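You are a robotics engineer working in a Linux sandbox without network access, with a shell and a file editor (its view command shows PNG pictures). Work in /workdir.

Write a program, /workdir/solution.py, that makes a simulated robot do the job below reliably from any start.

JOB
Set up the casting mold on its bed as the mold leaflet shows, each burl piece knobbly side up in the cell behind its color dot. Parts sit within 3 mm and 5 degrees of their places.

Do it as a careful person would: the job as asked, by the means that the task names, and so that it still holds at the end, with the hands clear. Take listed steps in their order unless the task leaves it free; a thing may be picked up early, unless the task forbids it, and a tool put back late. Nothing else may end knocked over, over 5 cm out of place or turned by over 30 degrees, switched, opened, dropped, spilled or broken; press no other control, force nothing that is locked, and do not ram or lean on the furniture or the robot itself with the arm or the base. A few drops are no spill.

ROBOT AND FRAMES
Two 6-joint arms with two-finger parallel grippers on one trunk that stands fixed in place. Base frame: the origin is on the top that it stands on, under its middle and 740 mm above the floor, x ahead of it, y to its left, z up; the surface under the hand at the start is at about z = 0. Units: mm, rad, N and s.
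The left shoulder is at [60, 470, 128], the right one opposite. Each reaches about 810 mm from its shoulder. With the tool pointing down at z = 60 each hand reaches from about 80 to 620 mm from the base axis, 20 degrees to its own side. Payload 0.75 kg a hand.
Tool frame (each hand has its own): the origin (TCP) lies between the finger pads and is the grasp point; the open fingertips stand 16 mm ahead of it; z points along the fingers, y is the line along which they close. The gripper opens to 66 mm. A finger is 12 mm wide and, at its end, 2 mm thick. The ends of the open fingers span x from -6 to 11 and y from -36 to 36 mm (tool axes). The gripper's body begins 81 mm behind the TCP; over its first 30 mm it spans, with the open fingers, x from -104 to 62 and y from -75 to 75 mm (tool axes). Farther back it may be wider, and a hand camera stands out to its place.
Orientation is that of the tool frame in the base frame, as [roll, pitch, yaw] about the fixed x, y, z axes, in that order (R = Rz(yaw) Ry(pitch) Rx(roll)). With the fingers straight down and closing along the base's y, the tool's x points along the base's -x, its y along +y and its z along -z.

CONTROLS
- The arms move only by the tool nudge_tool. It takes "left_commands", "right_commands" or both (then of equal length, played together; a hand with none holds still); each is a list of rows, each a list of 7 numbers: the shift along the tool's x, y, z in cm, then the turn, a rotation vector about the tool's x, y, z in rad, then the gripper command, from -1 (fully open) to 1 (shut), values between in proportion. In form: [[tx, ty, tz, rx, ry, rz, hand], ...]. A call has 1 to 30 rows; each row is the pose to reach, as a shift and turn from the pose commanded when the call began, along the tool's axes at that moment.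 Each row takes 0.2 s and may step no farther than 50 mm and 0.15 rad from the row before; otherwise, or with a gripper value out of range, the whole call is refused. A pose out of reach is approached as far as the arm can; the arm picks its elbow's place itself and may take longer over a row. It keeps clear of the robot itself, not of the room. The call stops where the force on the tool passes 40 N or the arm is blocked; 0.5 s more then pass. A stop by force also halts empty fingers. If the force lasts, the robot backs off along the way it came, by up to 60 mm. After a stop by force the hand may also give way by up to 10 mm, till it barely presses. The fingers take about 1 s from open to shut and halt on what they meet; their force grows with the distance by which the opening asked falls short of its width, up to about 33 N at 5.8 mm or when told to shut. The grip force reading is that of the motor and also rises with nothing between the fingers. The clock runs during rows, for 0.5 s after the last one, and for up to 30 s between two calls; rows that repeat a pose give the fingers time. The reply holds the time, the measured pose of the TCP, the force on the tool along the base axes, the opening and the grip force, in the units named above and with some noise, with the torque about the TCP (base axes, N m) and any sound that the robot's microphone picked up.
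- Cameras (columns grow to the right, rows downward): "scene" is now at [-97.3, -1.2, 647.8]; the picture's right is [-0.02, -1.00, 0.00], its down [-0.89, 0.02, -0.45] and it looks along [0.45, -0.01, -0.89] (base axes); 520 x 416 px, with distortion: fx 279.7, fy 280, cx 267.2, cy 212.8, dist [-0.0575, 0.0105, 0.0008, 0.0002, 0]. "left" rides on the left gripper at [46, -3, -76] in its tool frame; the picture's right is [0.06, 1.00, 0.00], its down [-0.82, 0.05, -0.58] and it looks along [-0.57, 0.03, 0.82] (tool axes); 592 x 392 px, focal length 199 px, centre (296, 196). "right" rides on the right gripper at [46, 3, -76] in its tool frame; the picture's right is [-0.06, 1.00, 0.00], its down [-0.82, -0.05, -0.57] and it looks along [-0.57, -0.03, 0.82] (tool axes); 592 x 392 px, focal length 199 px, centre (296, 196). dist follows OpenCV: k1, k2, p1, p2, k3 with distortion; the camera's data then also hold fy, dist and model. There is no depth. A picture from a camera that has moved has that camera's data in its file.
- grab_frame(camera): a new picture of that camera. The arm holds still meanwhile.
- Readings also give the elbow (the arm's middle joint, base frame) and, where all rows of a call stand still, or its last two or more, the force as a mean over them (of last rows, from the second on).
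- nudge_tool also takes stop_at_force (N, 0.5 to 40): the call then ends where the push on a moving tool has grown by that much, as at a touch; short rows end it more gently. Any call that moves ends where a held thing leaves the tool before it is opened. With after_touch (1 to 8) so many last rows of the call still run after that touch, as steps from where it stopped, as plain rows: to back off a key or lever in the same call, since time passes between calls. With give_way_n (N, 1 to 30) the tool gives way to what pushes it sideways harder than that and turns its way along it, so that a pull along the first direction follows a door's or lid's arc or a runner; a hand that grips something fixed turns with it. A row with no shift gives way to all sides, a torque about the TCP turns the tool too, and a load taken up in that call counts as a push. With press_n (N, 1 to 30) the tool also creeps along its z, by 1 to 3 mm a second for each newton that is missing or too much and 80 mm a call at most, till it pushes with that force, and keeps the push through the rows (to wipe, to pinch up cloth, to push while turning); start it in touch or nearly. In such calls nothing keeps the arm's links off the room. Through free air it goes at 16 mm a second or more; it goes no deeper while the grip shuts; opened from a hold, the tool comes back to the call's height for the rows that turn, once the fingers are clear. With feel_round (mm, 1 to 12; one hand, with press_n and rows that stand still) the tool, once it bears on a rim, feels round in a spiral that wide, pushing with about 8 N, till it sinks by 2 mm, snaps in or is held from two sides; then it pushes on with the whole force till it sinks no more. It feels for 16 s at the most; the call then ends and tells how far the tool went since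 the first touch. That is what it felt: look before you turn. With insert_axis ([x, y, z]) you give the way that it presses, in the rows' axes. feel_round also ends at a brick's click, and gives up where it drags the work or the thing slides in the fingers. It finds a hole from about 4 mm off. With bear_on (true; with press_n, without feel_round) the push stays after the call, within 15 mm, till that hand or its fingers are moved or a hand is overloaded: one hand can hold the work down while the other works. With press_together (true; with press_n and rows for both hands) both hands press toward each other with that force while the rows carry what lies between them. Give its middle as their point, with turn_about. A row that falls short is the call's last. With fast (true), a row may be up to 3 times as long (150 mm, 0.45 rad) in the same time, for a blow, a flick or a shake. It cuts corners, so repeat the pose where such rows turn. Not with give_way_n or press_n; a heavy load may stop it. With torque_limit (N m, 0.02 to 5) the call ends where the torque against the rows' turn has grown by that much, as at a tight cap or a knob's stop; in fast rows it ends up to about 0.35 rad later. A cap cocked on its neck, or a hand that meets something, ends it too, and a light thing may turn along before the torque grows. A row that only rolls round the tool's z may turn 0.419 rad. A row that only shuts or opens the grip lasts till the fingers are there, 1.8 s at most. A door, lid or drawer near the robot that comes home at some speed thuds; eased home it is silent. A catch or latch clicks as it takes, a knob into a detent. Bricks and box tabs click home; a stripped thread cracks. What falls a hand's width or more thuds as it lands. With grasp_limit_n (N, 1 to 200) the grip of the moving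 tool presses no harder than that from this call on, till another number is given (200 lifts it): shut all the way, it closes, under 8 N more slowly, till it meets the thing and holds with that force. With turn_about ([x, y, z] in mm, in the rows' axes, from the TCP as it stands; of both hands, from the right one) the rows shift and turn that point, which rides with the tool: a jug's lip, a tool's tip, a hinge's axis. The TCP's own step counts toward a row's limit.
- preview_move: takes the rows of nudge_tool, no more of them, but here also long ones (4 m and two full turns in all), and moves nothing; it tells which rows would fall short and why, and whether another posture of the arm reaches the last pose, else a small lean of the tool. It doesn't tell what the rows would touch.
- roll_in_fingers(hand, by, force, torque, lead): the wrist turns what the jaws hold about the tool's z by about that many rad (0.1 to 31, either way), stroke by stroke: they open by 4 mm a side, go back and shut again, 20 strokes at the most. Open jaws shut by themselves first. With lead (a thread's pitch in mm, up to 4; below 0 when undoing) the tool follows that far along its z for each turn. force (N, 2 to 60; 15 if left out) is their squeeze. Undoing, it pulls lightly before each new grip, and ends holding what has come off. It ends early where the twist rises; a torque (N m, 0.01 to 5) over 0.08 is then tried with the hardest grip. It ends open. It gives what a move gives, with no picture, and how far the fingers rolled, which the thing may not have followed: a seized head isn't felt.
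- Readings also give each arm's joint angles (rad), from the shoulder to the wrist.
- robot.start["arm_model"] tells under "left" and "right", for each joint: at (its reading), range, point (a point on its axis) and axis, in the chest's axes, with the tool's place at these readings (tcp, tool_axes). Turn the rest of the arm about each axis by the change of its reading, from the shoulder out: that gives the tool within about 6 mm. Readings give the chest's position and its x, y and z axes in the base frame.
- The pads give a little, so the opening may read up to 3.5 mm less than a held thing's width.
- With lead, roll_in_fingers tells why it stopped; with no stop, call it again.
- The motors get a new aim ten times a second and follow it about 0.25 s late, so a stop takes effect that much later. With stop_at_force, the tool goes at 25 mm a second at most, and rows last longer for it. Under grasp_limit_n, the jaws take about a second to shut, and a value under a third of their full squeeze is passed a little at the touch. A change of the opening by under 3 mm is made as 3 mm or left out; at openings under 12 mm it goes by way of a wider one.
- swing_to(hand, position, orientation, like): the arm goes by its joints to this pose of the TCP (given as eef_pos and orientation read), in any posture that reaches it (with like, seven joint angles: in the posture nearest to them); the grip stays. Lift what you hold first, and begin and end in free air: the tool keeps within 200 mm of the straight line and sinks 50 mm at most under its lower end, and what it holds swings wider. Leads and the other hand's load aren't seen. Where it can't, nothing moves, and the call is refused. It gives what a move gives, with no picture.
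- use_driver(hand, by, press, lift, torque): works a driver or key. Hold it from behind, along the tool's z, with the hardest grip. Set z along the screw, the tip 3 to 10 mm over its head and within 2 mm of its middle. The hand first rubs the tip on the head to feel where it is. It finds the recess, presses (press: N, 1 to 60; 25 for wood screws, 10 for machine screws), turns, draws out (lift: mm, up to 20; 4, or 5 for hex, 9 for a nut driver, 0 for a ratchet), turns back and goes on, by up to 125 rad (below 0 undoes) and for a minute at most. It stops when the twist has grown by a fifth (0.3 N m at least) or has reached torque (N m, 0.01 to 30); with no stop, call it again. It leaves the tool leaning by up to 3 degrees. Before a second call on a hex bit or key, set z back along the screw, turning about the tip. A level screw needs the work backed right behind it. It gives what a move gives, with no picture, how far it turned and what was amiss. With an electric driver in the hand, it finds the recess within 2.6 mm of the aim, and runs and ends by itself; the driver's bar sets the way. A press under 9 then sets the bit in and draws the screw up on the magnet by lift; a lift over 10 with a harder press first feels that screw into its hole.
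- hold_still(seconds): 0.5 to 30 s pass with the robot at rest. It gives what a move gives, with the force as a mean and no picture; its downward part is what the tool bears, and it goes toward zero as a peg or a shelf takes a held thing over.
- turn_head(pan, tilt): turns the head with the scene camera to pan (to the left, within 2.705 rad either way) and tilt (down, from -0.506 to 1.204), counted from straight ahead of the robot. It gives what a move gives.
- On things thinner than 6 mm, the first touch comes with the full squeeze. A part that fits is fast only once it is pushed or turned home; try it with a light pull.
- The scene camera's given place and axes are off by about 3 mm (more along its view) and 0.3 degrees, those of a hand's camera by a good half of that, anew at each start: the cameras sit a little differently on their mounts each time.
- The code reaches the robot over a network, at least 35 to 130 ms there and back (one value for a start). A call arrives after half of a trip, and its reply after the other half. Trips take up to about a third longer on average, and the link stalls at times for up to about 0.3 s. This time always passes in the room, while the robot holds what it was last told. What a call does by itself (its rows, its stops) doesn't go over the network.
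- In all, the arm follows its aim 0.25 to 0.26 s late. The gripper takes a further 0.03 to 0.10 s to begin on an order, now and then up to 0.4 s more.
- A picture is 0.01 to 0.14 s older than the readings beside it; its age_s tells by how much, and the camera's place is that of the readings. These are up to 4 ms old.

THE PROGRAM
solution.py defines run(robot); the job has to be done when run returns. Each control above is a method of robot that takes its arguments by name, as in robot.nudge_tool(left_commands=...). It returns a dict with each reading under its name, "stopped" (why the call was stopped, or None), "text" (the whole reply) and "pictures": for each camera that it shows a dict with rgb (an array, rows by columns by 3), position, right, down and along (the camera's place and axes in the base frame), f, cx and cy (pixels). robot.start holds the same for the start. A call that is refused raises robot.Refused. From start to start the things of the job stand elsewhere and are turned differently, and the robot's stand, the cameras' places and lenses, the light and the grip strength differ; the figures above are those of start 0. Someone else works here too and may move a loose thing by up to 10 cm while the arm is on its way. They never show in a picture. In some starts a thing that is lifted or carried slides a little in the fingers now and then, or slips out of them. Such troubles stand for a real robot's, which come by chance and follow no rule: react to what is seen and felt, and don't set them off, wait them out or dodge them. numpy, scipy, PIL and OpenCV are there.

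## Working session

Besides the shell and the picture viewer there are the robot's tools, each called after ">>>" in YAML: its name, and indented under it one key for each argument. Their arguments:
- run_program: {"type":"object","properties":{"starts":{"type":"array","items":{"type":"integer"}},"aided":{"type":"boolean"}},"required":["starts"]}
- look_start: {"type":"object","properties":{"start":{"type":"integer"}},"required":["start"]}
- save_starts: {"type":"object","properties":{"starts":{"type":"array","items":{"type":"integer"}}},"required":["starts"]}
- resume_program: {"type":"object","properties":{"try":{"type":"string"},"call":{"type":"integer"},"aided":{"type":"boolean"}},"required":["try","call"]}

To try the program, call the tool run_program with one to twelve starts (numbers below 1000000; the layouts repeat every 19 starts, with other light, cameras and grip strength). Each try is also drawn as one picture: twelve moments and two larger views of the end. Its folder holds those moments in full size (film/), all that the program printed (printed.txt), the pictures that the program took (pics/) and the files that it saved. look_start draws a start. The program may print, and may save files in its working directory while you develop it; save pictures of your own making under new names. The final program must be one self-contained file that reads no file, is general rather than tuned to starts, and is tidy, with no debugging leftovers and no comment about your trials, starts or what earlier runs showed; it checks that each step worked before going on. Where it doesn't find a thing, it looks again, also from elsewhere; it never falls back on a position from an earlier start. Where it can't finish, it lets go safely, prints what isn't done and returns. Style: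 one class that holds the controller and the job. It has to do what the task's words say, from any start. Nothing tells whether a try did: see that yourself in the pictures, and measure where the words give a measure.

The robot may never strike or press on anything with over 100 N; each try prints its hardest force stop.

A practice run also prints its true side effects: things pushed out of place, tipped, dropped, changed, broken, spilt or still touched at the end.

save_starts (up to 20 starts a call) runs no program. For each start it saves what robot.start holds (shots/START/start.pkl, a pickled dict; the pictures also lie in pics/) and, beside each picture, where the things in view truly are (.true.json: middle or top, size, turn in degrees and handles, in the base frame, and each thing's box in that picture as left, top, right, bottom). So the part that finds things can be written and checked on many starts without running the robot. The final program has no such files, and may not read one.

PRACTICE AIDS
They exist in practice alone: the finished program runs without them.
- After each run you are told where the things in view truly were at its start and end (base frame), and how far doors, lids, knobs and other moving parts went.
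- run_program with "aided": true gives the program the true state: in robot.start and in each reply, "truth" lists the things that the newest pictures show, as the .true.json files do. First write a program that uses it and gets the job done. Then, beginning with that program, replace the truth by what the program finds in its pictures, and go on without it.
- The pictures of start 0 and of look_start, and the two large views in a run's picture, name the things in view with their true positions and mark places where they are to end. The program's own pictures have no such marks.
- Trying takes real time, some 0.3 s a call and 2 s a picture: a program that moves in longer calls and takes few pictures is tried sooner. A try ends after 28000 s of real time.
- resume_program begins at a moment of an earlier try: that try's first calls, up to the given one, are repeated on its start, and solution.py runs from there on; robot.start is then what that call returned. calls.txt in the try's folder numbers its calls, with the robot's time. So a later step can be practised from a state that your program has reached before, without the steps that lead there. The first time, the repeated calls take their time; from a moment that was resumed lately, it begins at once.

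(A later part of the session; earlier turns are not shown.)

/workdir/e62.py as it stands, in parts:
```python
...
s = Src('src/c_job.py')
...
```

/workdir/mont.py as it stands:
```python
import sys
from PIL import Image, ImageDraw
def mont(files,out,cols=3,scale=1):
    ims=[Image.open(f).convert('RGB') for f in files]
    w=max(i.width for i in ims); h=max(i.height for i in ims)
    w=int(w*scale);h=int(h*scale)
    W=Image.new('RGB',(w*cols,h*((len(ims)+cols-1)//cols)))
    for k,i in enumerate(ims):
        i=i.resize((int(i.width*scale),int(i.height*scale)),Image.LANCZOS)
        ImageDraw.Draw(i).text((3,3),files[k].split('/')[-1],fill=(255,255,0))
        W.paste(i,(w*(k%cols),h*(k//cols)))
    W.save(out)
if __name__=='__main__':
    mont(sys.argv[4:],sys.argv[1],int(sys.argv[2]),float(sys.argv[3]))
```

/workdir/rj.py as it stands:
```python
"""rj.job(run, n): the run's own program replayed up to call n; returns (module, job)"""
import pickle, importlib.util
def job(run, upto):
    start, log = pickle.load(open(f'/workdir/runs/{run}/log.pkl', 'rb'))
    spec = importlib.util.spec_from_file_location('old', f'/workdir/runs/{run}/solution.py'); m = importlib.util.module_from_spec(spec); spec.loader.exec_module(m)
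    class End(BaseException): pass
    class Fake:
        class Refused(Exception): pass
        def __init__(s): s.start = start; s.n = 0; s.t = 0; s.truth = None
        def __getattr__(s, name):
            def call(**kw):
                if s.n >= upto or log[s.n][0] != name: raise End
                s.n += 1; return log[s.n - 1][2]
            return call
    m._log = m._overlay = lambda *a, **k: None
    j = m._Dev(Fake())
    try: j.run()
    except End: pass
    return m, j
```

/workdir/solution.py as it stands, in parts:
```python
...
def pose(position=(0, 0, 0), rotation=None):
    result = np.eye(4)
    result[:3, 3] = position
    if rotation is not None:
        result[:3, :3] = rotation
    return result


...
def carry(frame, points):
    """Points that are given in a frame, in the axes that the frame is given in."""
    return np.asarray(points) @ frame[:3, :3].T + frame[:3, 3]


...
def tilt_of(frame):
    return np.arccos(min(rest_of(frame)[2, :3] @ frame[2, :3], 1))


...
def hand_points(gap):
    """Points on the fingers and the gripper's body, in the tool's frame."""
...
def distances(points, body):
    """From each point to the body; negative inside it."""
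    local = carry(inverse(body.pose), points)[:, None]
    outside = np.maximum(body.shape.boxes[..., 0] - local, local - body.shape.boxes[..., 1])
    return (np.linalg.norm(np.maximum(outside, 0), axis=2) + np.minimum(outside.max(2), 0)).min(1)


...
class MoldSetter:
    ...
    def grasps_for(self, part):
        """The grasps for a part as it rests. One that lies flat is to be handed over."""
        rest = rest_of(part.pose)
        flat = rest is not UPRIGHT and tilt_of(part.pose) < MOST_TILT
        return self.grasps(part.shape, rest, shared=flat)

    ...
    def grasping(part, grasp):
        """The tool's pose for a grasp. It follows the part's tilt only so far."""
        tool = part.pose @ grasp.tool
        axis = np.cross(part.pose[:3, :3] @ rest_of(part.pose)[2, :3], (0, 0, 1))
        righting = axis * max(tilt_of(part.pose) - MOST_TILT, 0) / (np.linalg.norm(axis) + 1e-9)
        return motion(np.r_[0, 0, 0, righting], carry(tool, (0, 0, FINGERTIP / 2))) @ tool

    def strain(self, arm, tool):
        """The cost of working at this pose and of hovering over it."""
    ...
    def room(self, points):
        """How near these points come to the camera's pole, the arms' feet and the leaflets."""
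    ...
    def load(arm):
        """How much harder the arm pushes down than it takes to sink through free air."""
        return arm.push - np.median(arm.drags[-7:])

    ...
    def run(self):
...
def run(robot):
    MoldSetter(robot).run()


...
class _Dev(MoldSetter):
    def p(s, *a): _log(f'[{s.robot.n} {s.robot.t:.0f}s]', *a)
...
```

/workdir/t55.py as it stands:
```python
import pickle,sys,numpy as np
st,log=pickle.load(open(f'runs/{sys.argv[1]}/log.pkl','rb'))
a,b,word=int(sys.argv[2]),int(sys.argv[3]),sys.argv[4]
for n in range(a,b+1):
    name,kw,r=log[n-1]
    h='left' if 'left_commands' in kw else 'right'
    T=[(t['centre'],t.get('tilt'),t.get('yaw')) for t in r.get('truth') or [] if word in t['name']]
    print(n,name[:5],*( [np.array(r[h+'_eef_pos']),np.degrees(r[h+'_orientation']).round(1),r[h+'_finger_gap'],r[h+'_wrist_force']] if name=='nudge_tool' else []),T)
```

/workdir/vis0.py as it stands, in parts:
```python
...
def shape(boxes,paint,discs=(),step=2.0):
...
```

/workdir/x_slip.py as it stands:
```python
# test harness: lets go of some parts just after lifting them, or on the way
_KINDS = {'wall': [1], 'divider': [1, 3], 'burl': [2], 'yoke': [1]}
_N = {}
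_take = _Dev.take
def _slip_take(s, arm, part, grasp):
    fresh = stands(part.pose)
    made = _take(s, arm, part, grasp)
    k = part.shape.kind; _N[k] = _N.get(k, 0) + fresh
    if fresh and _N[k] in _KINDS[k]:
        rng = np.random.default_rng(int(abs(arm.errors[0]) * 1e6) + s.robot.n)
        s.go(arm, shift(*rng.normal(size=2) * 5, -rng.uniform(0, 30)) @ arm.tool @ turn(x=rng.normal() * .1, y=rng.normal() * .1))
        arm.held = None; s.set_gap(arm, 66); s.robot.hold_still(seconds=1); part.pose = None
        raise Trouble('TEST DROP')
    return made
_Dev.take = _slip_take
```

>>> run_program:
  starts: [2,6,13]
  aided: true

```text
start 2: the program crashed; ended at 677 s after 351 calls; force stops 0; side effects: cm side0 is still touched; picture: runs/045_start2/film.png
truly, at the start (base frame, mm): slotted side wall middle [144.0, 266.0, 23.0], turned -154.0 degrees; red clamp yoke middle [313.0, 278.0, 20.0], turned -22.0 degrees; slotted side wall middle [143.0, 122.0, 23.0], turned 52.0 degrees; red clamp yoke middle [519.0, 361.0, 20.0], turned 98.0 degrees; white mold divider middle [249.0, -150.0, 25.0], turned -101.0 degrees; white mold divider middle [241.0, -193.0, 25.0], turned -101.0 degrees; white mold divider middle [232.0, -237.0, 25.0], turned -101.0 degrees; white mold divider middle [223.0, -280.0, 25.0], turned -101.0 degrees; blue burl piece middle [452.0, -198.0, 17.0], turned -103.0 degrees; orange burl piece middle [349.0, -212.0, 17.0], turned 85.0 degrees; purple burl piece middle [346.0, -141.0, 17.0], turned -89.0 degrees; divider holder middle [236.0, -215.0, 8.0], turned -101.0 degrees; mold leaflet middle [589.0, 65.0, 133.0], turned -87.0 degrees
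truly, at the end (base frame, mm): slotted side wall middle [268.0, 51.0, 116.0], turned -90.0 degrees; red clamp yoke middle [313.0, 278.0, 20.0], turned -22.0 degrees; slotted side wall middle [170.0, 99.0, 13.0], turned 58.0 degrees; red clamp yoke middle [519.0, 361.0, 20.0], turned 98.0 degrees; white mold divider middle [249.0, -150.0, 25.0], turned -101.0 degrees; white mold divider middle [241.0, -193.0, 25.0], turned -101.0 degrees; white mold divider middle [232.0, -237.0, 25.0], turned -101.0 degrees; white mold divider middle [223.0, -280.0, 25.0], turned -101.0 degrees; blue burl piece middle [452.0, -198.0, 17.0], turned -103.0 degrees; orange burl piece middle [349.0, -212.0, 17.0], turned 85.0 degrees; purple burl piece middle [346.0, -141.0, 17.0], turned -89.0 degrees; red rim gasket middle [310.0, -690.0, 5.0], turned -90.0 degrees; flat black gasket middle [140.0, -690.0, 14.0], turned -90.0 degrees; gasket rest middle [140.0, -690.0, 6.0], turned -90.0 degrees; divider holder middle [236.0, -215.0, 8.0], turned -101.0 degrees; mold leaflet middle [589.0, 65.0, 133.0], turned -87.0 degrees
Trouble: TEST DROP
Trouble: there is no way to move the wall
Trouble: the wall is not where it was seen
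Trouble: the wall is not where it was seen
Trouble: the wall is not where it was seen
Trouble: a wall is not in sight
cpu 142 calls 351
Traceback (most recent call last):
  File "solution.py", line 2001, in run
    try: job.run()
         ~~~~~~~^^
  File "solution.py", line 2056, in _capped_run
    try: _inner(s)
         ~~~~~~^^^
  File "solution.py", line 1870, in run
    self.work()
    ~~~~~~~~~^^
  File "solution.py", line 1981, in work
    try: return super().work()
                ~~~~~~~~~~~~^^
  File "solution.py", line 1864, in work
    self.next_step(empty[0])
    ~~~~~~~~~~~~~~^^^^^^^^^^
  File "solution.py", line 2053, in _capped_step
    _inner(s, due)
    ~~~~~~^^^^^^^^
  File "solution.py", line 1820, in next_step
    self.advance(strays, [])
    ~~~~~~~~~~~~^^^^^^^^^^^^
  File "solution.py", line 1775, in advance
    self.move(part, seats)
    ~~~~~~~~~^^^^^^^^^^^^^
  File "solution.py", line 1783, in move
    if self.on_bed(part.shape, part.pose) and self.take_apart() or self.shove(part):
                                              ~~~~~~~~~~~~~~~^^
  File "solution.py", line 2016, in _dev_apart
    s.p('APART'); r = _apart(s); s.p('APARTED', r); return r
                      ~~~~~~^^^
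  File "solution.py", line 1809, in take_apart
    self.move(part, [])
    ~~~~~~~~~^^^^^^^^^^
  File "solution.py", line 1797, in move
    elif grasp.shared:
         ^^^^^^^^^^^^
AttributeError: 'NoneType' object has no attribute 'shared'

start 6: the program crashed; ended at 235 s after 146 calls; force stops 0; side effects: cm side0 is still touched; picture: runs/045_start6/film.png
truly, at the start (base frame, mm): slotted side wall middle [203.0, 266.0, 23.0], turned -125.0 degrees; red clamp yoke middle [127.0, 93.0, 20.0], turned 66.0 degrees; slotted side wall middle [368.0, 120.0, 23.0], turned -45.0 degrees; red clamp yoke middle [353.0, 382.0, 20.0], turned 131.0 degrees; white mold divider middle [115.0, -188.0, 25.0], turned -56.0 degrees; white mold divider middle [139.0, -225.0, 25.0], turned -56.0 degrees; white mold divider middle [164.0, -262.0, 25.0], turned -56.0 degrees; white mold divider middle [188.0, -298.0, 25.0], turned -56.0 degrees; blue burl piece middle [302.0, -227.0, 17.0], turned -147.0 degrees; orange burl piece middle [229.0, -429.0, 17.0], turned 156.0 degrees; purple burl piece middle [393.0, -88.0, 17.0], turned -58.0 degrees; mold leaflet middle [561.0, 62.0, 133.0], turned -89.0 degrees; divider holder middle [151.0, -243.0, 8.0], turned -56.0 degrees
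truly, at the end (base frame, mm): slotted side wall middle [176.0, 285.0, 99.0], turned -133.0 degrees; red clamp yoke middle [127.0, 93.0, 20.0], turned 66.0 degrees; slotted side wall middle [219.0, 0.0, 31.0], turned -90.0 degrees; red clamp yoke middle [353.0, 382.0, 20.0], turned 131.0 degrees; white mold divider middle [115.0, -188.0, 25.0], turned -56.0 degrees; white mold divider middle [139.0, -225.0, 25.0], turned -56.0 degrees; white mold divider middle [164.0, -262.0, 25.0], turned -56.0 degrees; white mold divider middle [188.0, -298.0, 25.0], turned -56.0 degrees; blue burl piece middle [302.0, -227.0, 17.0], turned -147.0 degrees; orange burl piece middle [229.0, -429.0, 17.0], turned 156.0 degrees; purple burl piece middle [393.0, -88.0, 17.0], turned -58.0 degrees; white oil strainer middle [253.0, 490.0, 21.0], turned -90.0 degrees; red rim gasket middle [260.0, -740.0, 5.0], turned -90.0 degrees; red exhaust valve middle [253.0, 535.0, 17.0], turned -90.0 degrees; small steel washer middle [195.0, 555.0, 21.0], turned -90.0 degrees; divider holder middle [151.0, -243.0, 8.0], turned -56.0 degrees
Trouble: TEST DROP
cpu 16 calls 146
Traceback (most recent call last):
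  File "solution.py", line 2001, in run
    try: job.run()
         ~~~~~~~^^
  File "solution.py", line 2056, in _capped_run
    try: _inner(s)
         ~~~~~~^^^
  File "solution.py", line 1870, in run
    self.work()
    ~~~~~~~~~^^
  File "solution.py", line 1981, in work
    try: return super().work()
                ~~~~~~~~~~~~^^
  File "solution.py", line 1864, in work
    self.next_step(empty[0])
    ~~~~~~~~~~~~~~^^^^^^^^^^
  File "solution.py", line 2053, in _capped_step
    _inner(s, due)
    ~~~~~~^^^^^^^^
  File "solution.py", line 1824, in next_step
    self.advance([part for part in loose if part.shape is due.shape],
    ~~~~~~~~~~~~^^^^^^^^^^^^^^^^^^^^^^^^^^^^^^^^^^^^^^^^^^^^^^^^^^^^^
  File "solution.py", line 1775, in advance
    self.move(part, seats)
    ~~~~~~~~~^^^^^^^^^^^^^
  File "solution.py", line 1797, in move
    elif grasp.shared:
         ^^^^^^^^^^^^
AttributeError: 'NoneType' object has no attribute 'shared'

start 13: the program crashed; ended at 1008 s after 596 calls; force stops 0; side effects: cm divider3 is still touched; picture: runs/045_start13/film.png
truly, at the start (base frame, mm): slotted side wall middle [76.0, 167.0, 23.0], turned 113.0 degrees; red clamp yoke middle [486.0, 335.0, 20.0], turned -47.0 degrees; slotted side wall middle [287.0, 224.0, 23.0], turned -23.0 degrees; red clamp yoke middle [387.0, 104.0, 20.0], turned -18.0 degrees; white mold divider middle [92.0, -122.0, 25.0], turned -73.0 degrees; white mold divider middle [105.0, -164.0, 25.0], turned -73.0 degrees; white mold divider middle [118.0, -206.0, 25.0], turned -73.0 degrees; white mold divider middle [131.0, -248.0, 25.0], turned -73.0 degrees; blue burl piece middle [388.0, -176.0, 17.0], turned 152.0 degrees; orange burl piece middle [229.0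, -305.0, 17.0], turned -21.0 degrees; purple burl piece middle [246.0, -152.0, 17.0], turned -97.0 degrees; mold leaflet middle [555.0, 48.0, 133.0], turned -89.0 degrees; divider holder middle [111.0, -185.0, 8.0], turned -73.0 degrees
truly, at the end (base frame, mm): slotted side wall middle [219.0, 51.0, 31.0], turned -90.0 degrees; red clamp yoke middle [486.0, 335.0, 20.0], turned -47.0 degrees; slotted side wall middle [301.0, 51.0, 31.0], turned 90.0 degrees; red clamp yoke middle [387.0, 104.0, 20.0], turned -18.0 degrees; white mold divider middle [260.0, 31.0, 34.0], turned 90.0 degrees; white mold divider middle [260.0, -7.0, 34.0], turned -90.0 degrees; white mold divider middle [261.0, 70.0, 34.0], turned 90.0 degrees; white mold divider middle [122.0, -234.0, 97.0], turned -86.0 degrees; blue burl piece middle [388.0, -176.0, 17.0], turned 152.0 degrees; orange burl piece middle [229.0, -305.0, 17.0], turned -21.0 degrees; purple burl piece middle [246.0, -152.0, 17.0], turned -97.0 degrees; divider holder middle [112.0, -187.0, 8.0], turned -73.0 degrees; white oil strainer middle [253.0, 540.0, 21.0], turned -90.0 degrees; red exhaust valve middle [253.0, 585.0, 17.0], turned -90.0 degrees; small steel washer middle [195.0, 605.0, 21.0], turned -90.0 degrees; short green vane middle [253.0, 630.0, 20.0], turned 0.0 degrees
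Trouble: TEST DROP
Trouble: TEST DROP
Trouble: TEST DROP
Trouble: the divider is not where it was seen
cpu 61 calls 596
Traceback (most recent call last):
  File "solution.py", line 2001, in run
    try: job.run()
         ~~~~~~~^^
  File "solution.py", line 2056, in _capped_run
    try: _inner(s)
         ~~~~~~^^^
  File "solution.py", line 1870, in run
    self.work()
    ~~~~~~~~~^^
  File "solution.py", line 1981, in work
    try: return super().work()
                ~~~~~~~~~~~~^^
  File "solution.py", line 1864, in work
    self.next_step(empty[0])
    ~~~~~~~~~~~~~~^^^^^^^^^^
  File "solution.py", line 2053, in _capped_step
    _inner(s, due)
    ~~~~~~^^^^^^^^
  File "solution.py", line 1824, in next_step
    self.advance([part for part in loose if part.shape is due.shape],
    ~~~~~~~~~~~~^^^^^^^^^^^^^^^^^^^^^^^^^^^^^^^^^^^^^^^^^^^^^^^^^^^^^
  File "solution.py", line 1775, in advance
    self.move(part, seats)
    ~~~~~~~~~^^^^^^^^^^^^^
  File "solution.py", line 1797, in move
    elif grasp.shared:
         ^^^^^^^^^^^^
AttributeError: 'NoneType' object has no attribute 'shared'
```

```bash
cd /workdir; sed -i 's/^    _take(s, arm, part, grasp)/    made = _take(s, arm, part, grasp)/; s/^        raise Trouble(.TEST DROP.)/&\n    return made/' x_slip.py; tail -5 x_slip.py; grep -vE "creep|descend|  cal " runs/045_start2/dbg.txt | cut -c1-190 | head -60; python t55.py 045_start2 60 60 wall
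```

```text
        s.go(arm, shift(*rng.normal(size=2) * 5, -rng.uniform(0, 30)) @ arm.tool @ turn(x=rng.normal() * .1, y=rng.normal() * .1))
        arm.held = None; s.set_gap(arm, 66); s.robot.hold_still(seconds=1); part.pose = None
        raise Trouble('TEST DROP')
    return made
_Dev.take = _slip_take
[4 8s] survey [308.9   52.01] [('wall', ([142, 123, 23], 1)), ('wall', ([144, 267, 23], 1)), ('divider', ([249, -148, 24], 1)), ('divider', ([223, -278, 24], 1)), ('divider', ([240, -191, 24
[35 53s] plan wall [142. 123.] left near wall cost 6 lean 0 w 12.0 0.2s
[38 56s]   ident wall True 8 ['187/202', '179/195', '160/218'] [-0.37  0.22 -0.08 -0.13  0.04  0.11] z -0.1 up [ 0.04  0.13 57.3 ]
[38 56s] plan wall [142. 123.] left near wall cost 6 lean 0 w 12.0 0.2s
[40 58s]   ident wall True 4 ['184/196', '177/191', '151/213'] [ 0.01  0.35  0.03 -0.02 -0.01 -0.07] z -0.1 up [ 0.04  0.15 57.3 ]
[53 77s]   grip left 11.2 of 12.0 [-0.2 -0.2  0.2  0.   0.1 -0.2]
[58 85s] RECOVER TEST DROP 
[63 94s] survey [308.9   52.01] [('wall', ([144, 267, 23], 1)), ('wall', ([173, 102, 6], 0)), ('divider', ([249, -148, 24], 1)), ('divider', ([240, -191, 24], 1)), ('divider', ([223, -278, 2
[63 94s] plan wall [154. 115.] left FALLEN cost 14 lean -0 w 46.0 0.0s
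[66 106s]   ident wall True 40 ['358/385', '348/368', '345/364'] [ -2.53  -2.37  -0.72  -9.53 -15.     0.18] z 5.3 up [ 46.26 -28.94  17.49]
[66 106s] plan wall [151. 112.] left FALLEN cost inf lean 0 w 46.0 0.1s
[66 106s] APART
[66 106s] APARTED False
[66 106s] SHOVE wall [170. 101.  12.]
[66 106s] SHOVED False
[66 106s] RECOVER there is no way to move the wall 
[70 117s] survey [308.9   52.01] [('wall', ([143, 267, 23], 1)), ('wall', ([251, -195, 23], 1)), ('divider', ([249, -148, 24], 1)), ('divider', ([223, -278, 24], 1)), ('divider', ([231, -235
[70 117s] SEARCH ['divider']
[97 169s] SEARCHED [([587.0, -116.0, 20.0], 1)]
[97 169s] plan wall [143. 267.] left near wall cost 11 lean 0 w 12.0 0.2s
[102 177s]   ident wall True 8 ['204/213', '197/207', '142/200'] [ -0.18   0.09  -0.06   0.09   0.12 179.85] z -0.1 up [ 0.06  0.08 57.3 ]
[102 177s] plan wall [143. 267.] left near wall cost 11 lean 0 w 12.0 0.2s
[106 186s]   ident wall True 4 ['174/195', '165/188', '136/198'] [ 0.28 -0.02 -0.07  0.08 -0.15  0.09] z -0.1 up [-0.09 -0.01 57.3 ]
[120 207s]   grip left 11.2 of 12.0 [-0.1  0.  -0.8  0.2 -0.1  0.1]
[125 214s]   held wall ['145/178', '144/176'] change [-0.2 -0.4  0.1] truth-est [ 1.  -1.5 -0.2] tilt 10 (10)
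[132 223s]   held wall ['152/179', '152/180'] change [ 0.  -0.1  0.1] truth-est [ 1.4 -1.9 -0. ] tilt 10 (10)
[160 281s]   TAP 22 calls -3.1 2.2 7.4 9.4 0.4 0.2 => -0.0 0.8 3.1 9.8 1.1 -0.0
[164 289s] FEEL near wall (0, 0) True
[174 299s]   ASKEW near wall False ['0.96', '0.89', '0.77']
[174 299s] SEATED near wall True ['158/165', '159/166']  [ 0.16  0.12 -0.01  0.03  0.05  0.02]
[174 299s] plan wall [ 251. -195.] right far wall cost 21 lean 30 w 12.0 0.1s
[179 313s]   ident wall False 32 ['186/263', '105/159', '104/192'] [0. 0. 0. 0. 0. 0.] z 0.0 up [ 0.  -0.  57.3]
[183 317s]   ident wall False 32 ['138/224', '108/190', '89/158'] [0. 0. 0. 0. 0. 0.] z 0.0 up [ 0.  -0.  57.3]
[183 317s] RECOVER the wall is not where it was seen 
[188 331s] survey [308.9   52.01] [('wall', ([233, -281, 23], 1)), ('divider', ([249, -148, 24], 1)), ('divider', ([232, -235, 24], 1)), ('divider', None), ('divider', None), ('burl', ([451,
[191 338s] CHECKED near wall True ['209/229', '210/230']  [ 0.16  0.12 -0.01  0.03  0.05  0.02]
[191 338s] SEARCH ['divider', 'divider']
[218 391s] SEARCHED [([508.0, -149.0, 19.0], 1), ([587.0, -122.0, 19.0], 1)]
[218 391s] plan wall [ 233. -281.] right far wall cost 21 lean 30 w 12.0 0.1s
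[221 399s]   ident wall False 32 ['59/116', '105/226', '39/105'] [0. 0. 0. 0. 0. 0.] z 0.0 up [ 0.   0.  57.3]
[225 404s]   ident wall False 32 ['111/212', '62/157', '44/125'] [0. 0. 0. 0. 0. 0.] z 0.0 up [ 0.   0.  57.3]
[225 404s] RECOVER the wall is not where it was seen 
[230 418s] survey [308.9   52.01] [('wall', ([241, -238, 23], 1)), ('divider', ([249, -148, 24], 1)), ('divider', None), ('divider', None), ('divider', None), ('burl', ([451, -196, 15], 1)),
[233 425s] CHECKED near wall True ['212/230', '212/229']  [ 0.16  0.12 -0.01  0.03  0.05  0.02]
[233 425s] SEARCH ['divider', 'divider', 'divider']
[260 486s] SEARCHED [([508.0, -147.0, 19.0], 1), ([584.0, -122.0, 19.0], 1), ([579.0, -113.0, 19.0], 1)]
[260 486s] plan wall [ 241. -238.] right far wall cost 16 lean 30 w 12.0 0.1s
[263 494s]   ident wall False 32 ['253/352', '93/177', '97/191'] [0. 0. 0. 0. 0. 0.] z -0.0 up [ 0.   0.  57.3]
[267 498s]   ident wall False 32 ['111/199', '55/113', '49/103'] [0. 0. 0. 0. 0. 0.] z -0.0 up [ 0.   0.  57.3]
[267 498s] RECOVER the wall is not where it was seen 
[272 512s] survey [308.9   52.01] [('wall', None), ('divider', ([249, -148, 24], 1)), ('divider', None), ('divider', None), ('divider', None), ('burl', ([451, -196, 15], 1)), ('burl', ([348,
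[275 518s] CHECKED near wall True ['211/230', '211/229']  [ 0.16  0.12 -0.01  0.03  0.05  0.02]
[275 518s] SEARCH ['wall', 'divider', 'divider', 'divider']
[303 601s] RECOVER a wall is not in sight 
[305 603s] survey [308.9   52.01] [('wall', ([173, 102, 6], 0)), ('divider', ([249, -148, 24], 1)), ('divider', ([240, -191, 24], 1)), ('divider', ([232, -234, 25], 1)), ('divider', ([223, -
[308 611s] CHECKED near wall True ['205/230', '205/230']  [ 0.16  0.12 -0.01  0.03  0.05  0.02]
[308 611s] plan wall [154. 115.] left FALLEN cost 14 lean -0 w 46.0 0.0s
[311 616s]   ident wall True 40 ['339/355', '335/349', '342/364'] [ -2.67  -2.28  -0.48  -9.64 -15.14   0.12] z 5.5 up [ 46.21 -28.92  17.66]
[311 616s] plan wall [151. 112.] left FALLEN cost inf lean 0 w 46.0 0.1s
[311 616s] APART
60 nudge [258.8 411.9 162.8] [ 178.4    1.1 -168.7] 66.0 [-2.9, 1.3, -2.8] [([144.0, 266.0, 23.0], 0, -154.0), ([170.0, 99.0, 13.0], 72, 58.0)]
```

```bash
cd /workdir && ls runs/045_start2/dbg | sed -n 12,24p | tr '\n' ' '; python mont.py tmp/v.png 2 .6 runs/045_start2/dbg/0063_scene.jpg runs/045_start2/dbg/0066_id.jpg; grep -E "RECOVER|ident divider False|plan divider|survey|SEARCH" runs/045_start13/dbg.txt | tail -14 | cut -c1-200
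```

```text
0038_id.jpg 0038_left.jpg 0040_id.jpg 0040_left.jpg 0063_scene.jpg 0066_id.jpg 0066_left.jpg 0070_scene.jpg 0073_left.jpg 0079_right.jpg 0085_left.jpg 0089_right.jpg 0093_left.jpg [384 661s] SEARCH ['divider']
[411 710s] SEARCHED [([498.0, -145.0, 20.0], 1)]
[411 710s] plan divider [  80. -125.] right divider 3 cost 15 lean 10 w 8.0 0.1s
[415 719s] plan divider [  80. -127.] right divider 3 cost 15 lean 10 w 8.0 0.1s
[489 838s] plan divider [ 498. -145.] left divider 1 cost inf lean 0 w 8.0 0.4s
[492 841s]   ident divider False 14 ['73/136', '78/185', '42/121'] [0. 0. 0. 0. 0. 0.] z 0.0 up [-0.  -0.  57.3]
[495 844s]   ident divider False 14 ['75/136', '112/213', '93/192'] [0. 0. 0. 0. 0. 0.] z 0.0 up [-0.  -0.  57.3]
[495 844s] RECOVER the divider is not where it was seen 
[499 851s] survey [256.67  51.66] [('divider', ([117, -209, 25], 1)), ('divider', ([126, -241, 25], 1)), ('burl', ([386, -174, 16], 1)), ('burl', ([228, -305, 16], 1)), ('burl', ([244, -152, 15], 1)),
[502 858s] plan divider [ 117. -209.] right divider 2 cost 53 lean -24 w 8.0 0.1s
[507 867s] plan divider [ 115. -209.] right divider 2 cost 47 lean -24 w 8.0 0.1s
[579 984s] plan divider [ 126. -241.] right [138.17  52.88] cost 39 lean 10 w 8.0 0.7s
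[582 989s] plan divider [ 128. -252.] right FALLEN cost 5 lean 0 w 39.0 0.0s
[596 1008s] RECOVER 'NoneType' object has no attribute 'shared' Traceback (most recent call last):
```

View /workdir/tmp/v.png

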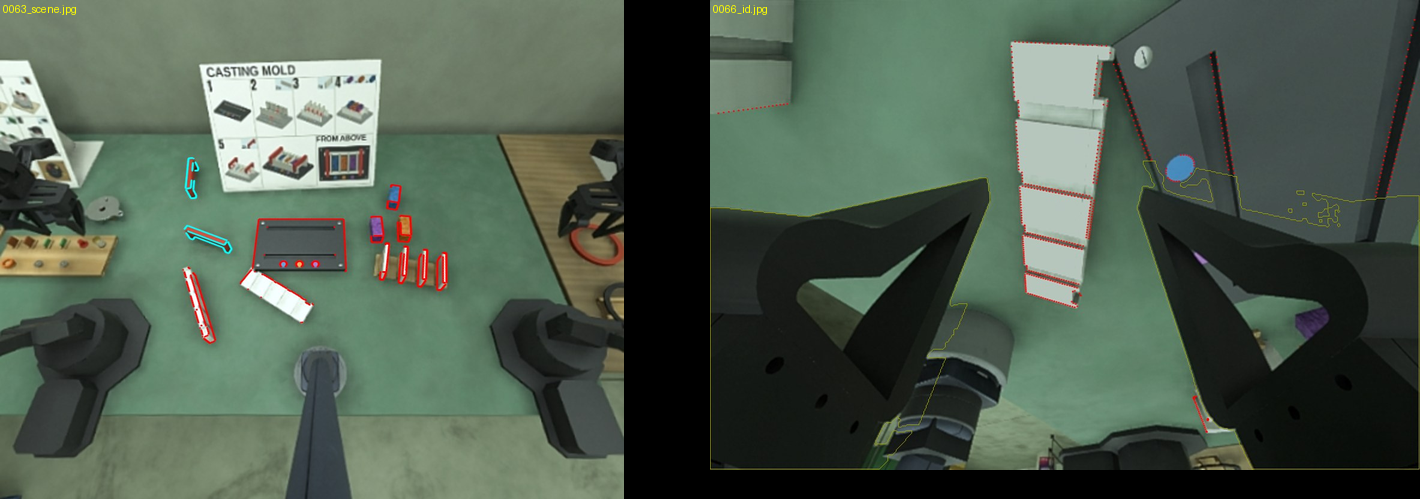

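```bash
cd /workdir && cat > t57.py <<'EOF'
import rj,numpy as np
np.set_printoptions(precision=1,suppress=True,linewidth=200)
import pickle
m,j=rj.job('045_start2',57)
# the harness's drop is not replayed by _Dev alone, so take the pose from the log by hand
print([p.pose[:3,3] for p in j.parts[:2]])
EOF
cat > t58.py <<'EOF'
"""t58.py RUN N : replay with the run's own harness up to call N; pickles the job state"""
import pickle, importlib.util, sys, os
def job(run,upto):
    start, log = pickle.load(open(f'/workdir/runs/{run}/log.pkl', 'rb'))
    spec = importlib.util.spec_from_file_location('old', f'/workdir/runs/{run}/solution.py'); m = importlib.util.module_from_spec(spec); spec.loader.exec_module(m)
    class End(BaseException): pass
    class Fake:
        class Refused(Exception): pass
        def __init__(s): s.start = start; s.n = 0
        def __getattr__(s, name):
            def call(**kw):
                if s.n >= upto or log[s.n][0] != name: raise End
                s.n += 1; return log[s.n - 1][2]
            return call
    m._log = m._overlay = lambda *a, **k: None
    J=[]; init=m._Dev.__init__
    def f(s,r): init(s,r); J.append(s)
    m._Dev.__init__=f
    cwd=os.getcwd(); os.chdir('/workdir/tmp')
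    try: m.run(Fake())
    except End: pass
    os.chdir(cwd)
    return m,J[0]
EOF
cat > t57.py <<'EOF'
import t58,numpy as np
m,j=t58.job('045_start2',66)
d=j.decoys[0]; part=m.Record(shape=d.shape,pose=d.pose); print('tilt',m.tilt_of(d.pose))
for g in j.grasps_for(part)[:40:5]:
    t=j.grasping(part,g); p=m.carry(t,m.hand_points(g.opening))
    print(g.width,'low %.1f'%p[:,2].min(),'bed %.1f'%m.distances(p,j.bed).min(),'room %.0f'%j.room(p),[round(j.strain(a,t),0) for a in j.arms])
EOF
python t57.py; ls runs/045_start13/dbg | grep -E "^0(38|39|40|41)" | tr '\n' ' '; grep -E "survey|CHECKED.*False|RECOVER" runs/045_start13/dbg.txt | cut -c1-230 | tail -8
```

```text
Trouble: TEST DROP
Trouble: there is no way to move the wall
cpu 18 calls 67
tilt 0.3101656922431469
46.0 low -1.4 bed 32.9 room 79 [0.0, inf]
46.0 low -2.2 bed 33.3 room 55 [0.0, inf]
46.0 low -3.0 bed 33.7 room 35 [0.0, np.float64(7.0)]
46.0 low -3.8 bed 34.3 room 17 [0.0, np.float64(1.0)]
46.0 low -4.6 bed 35.0 room -0 [0.0, 0.0]
46.0 low -2.4 bed 31.7 room 100 [0.0, inf]
46.0 low -3.3 bed 29.6 room 124 [inf, inf]
46.0 low -4.3 bed 25.6 room 124 [np.float64(0.0), inf]
0381_scene.jpg 0384_left.jpg 0384_seat.jpg 0387_left.jpg 0393_right.jpg 0399_left.jpg 0403_right.jpg 0407_left.jpg 0411_right.jpg 0415_id.jpg 0415_right.jpg 0417_id.jpg 0417_right.jpg [66 113s] survey [256.67  51.66] [('wall', ([68, 162, 23], 1)), ('wall', ([283, 226, 23], 1)), ('divider', ([89, -122, 25], 1)), ('divider', ([128, -248, 25], 1)), ('divider', ([102, -164, 25], 1)), ('divider', ([116, -206, 25], 1
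[227 402s] RECOVER TEST DROP 
[232 414s] survey [256.67  51.66] [('divider', ([90, -122, 25], 1)), ('divider', ([103, -165, 25], 1)), ('divider', ([129, -239, 4], 0)), ('divider', None), ('burl', ([386, -174, 16], 1)), ('burl', ([228, -305, 15], 1)), ('burl', 
[376 646s] RECOVER TEST DROP 
[381 654s] survey [256.67  51.66] [('divider', ([80, -125, 25], 1)), ('divider', ([129, -239, 4], 0)), ('divider', None), ('burl', ([387, -174, 16], 1)), ('burl', ([228, -305, 15], 1)), ('burl', ([244, -152, 15], 1)), ('yoke', ([4
[495 844s] RECOVER the divider is not where it was seen 
[499 851s] survey [256.67  51.66] [('divider', ([117, -209, 25], 1)), ('divider', ([126, -241, 25], 1)), ('burl', ([386, -174, 16], 1)), ('burl', ([228, -305, 16], 1)), ('burl', ([244, -152, 15], 1)), ('yoke', ([480, 338, 20], 1))
[596 1008s] RECOVER 'NoneType' object has no attribute 'shared' Traceback (most recent call last):
```

```bash
cd /workdir && python - <<'EOF'
import cv2,numpy as np
a=cv2.imread('runs/045_start13/dbg/0381_scene.jpg')[330:600,560:860]; a=cv2.resize(a,None,fx=1.74,fy=1.74)
b=cv2.resize(cv2.imread('runs/045_start13/dbg/0411_right.jpg'),None,fx=.6,fy=.6)
h=min(a.shape[0],b.shape[0]); cv2.imwrite('tmp/v.png',np.hstack([a[:h],b[:h]]))
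EOF
python t55.py 045_start13 381 381 "mold divider"
```

```text
381 grab_ [([83.0, -125.0, 25.0], 0, -72.0), ([260.0, -8.0, 34.0], 0, -90.0), ([118.0, -206.0, 25.0], 0, -73.0), ([124.0, -233.0, 19.0], 90, -157.0)]
```

View /workdir/tmp/v.png

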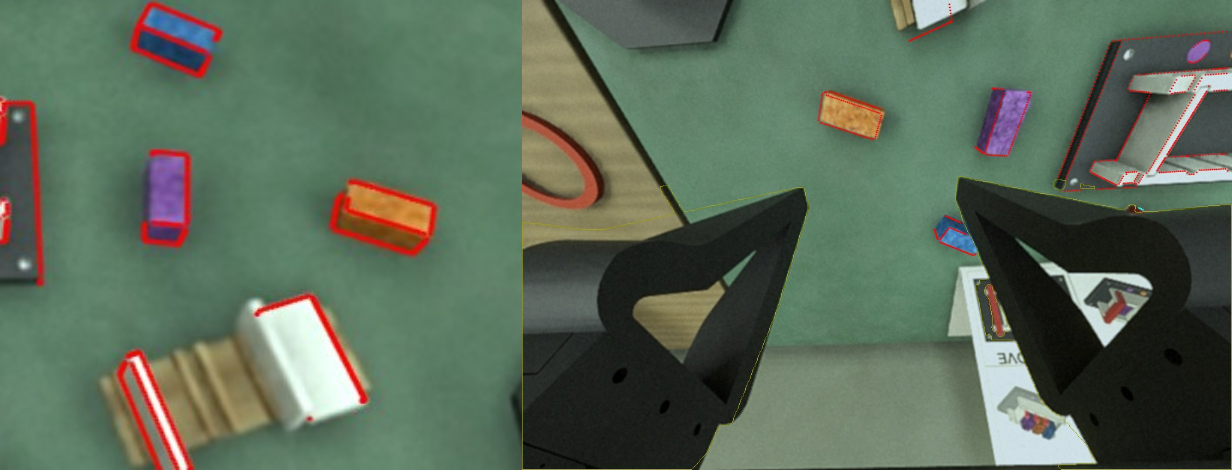

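```bash
cd /workdir; ls; cat build.sh; wc -l src/*.py
```

```text
__pycache__
ba.py
build.sh
burls.py
crop.py
dev0.py
e1.py
e2.py
e3.py
e4.py
e5.py
e6.py
e60.py
e61.py
e62.py
e63.py
e64.py
ed1.py
ed2.py
ed3.py
ed4.py
ed5.py
ed6.py
ed7.py
ed8.py
ed9.py
edit.py
fin.py
hooks.py
keep
kin0.py
lint.py
mkstate.py
mold.py
mont.py
pics
plot.py
replay.py
res.sh
rj.py
runs
seg.sh
seg2.sh
shots
side.py
slides.py
solution.py
src
start0
sumry.sh
t1.py
t10.py
t11.py
t12.py
t13.py
t14.py
t15.py
t16.py
t17.py
t18.py
t19.py
t2.py
t20.py
t21.py
t22.py
t23.py
t24.py
t25.py
t26.py
t27.py
t28.py
t29.py
t3.py
t30.py
t31.py
t32.py
t33.py
t34.py
t35.py
t36.py
t37.py
t38.py
t39.py
t4.py
t40.py
t41.py
t42.py
t43.py
t44.py
t45.py
t46.py
t47.py
t48.py
t5.py
t50.py
t51.py
t52.py
t53.py
t54.py
t55.py
t56.py
t57.py
t58.py
t6.py
t7.py
t8.py
t9.py
tmp
vis0.py
x_cap.py
x_centre.py
x_drop.py
x_fall.py
x_over.py
x_over2.py
x_rain.py
x_resume.py
x_slip.py
zoom.py
#!/bin/bash
cd /workdir; cat src/a_vision.py src/b_arm.py src/c_job.py > mold.py
if [ "$1" = final ]; then cp mold.py solution.py; else (echo "import os; os.environ['OPENBLAS_NUM_THREADS']='1'"; cat mold.py hooks.py $1) > solution.py; fi
python -c "import solution" && wc -l mold.py
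  539 src/a_vision.py
   92 src/b_arm.py
 1262 src/c_job.py
 1893 total
```

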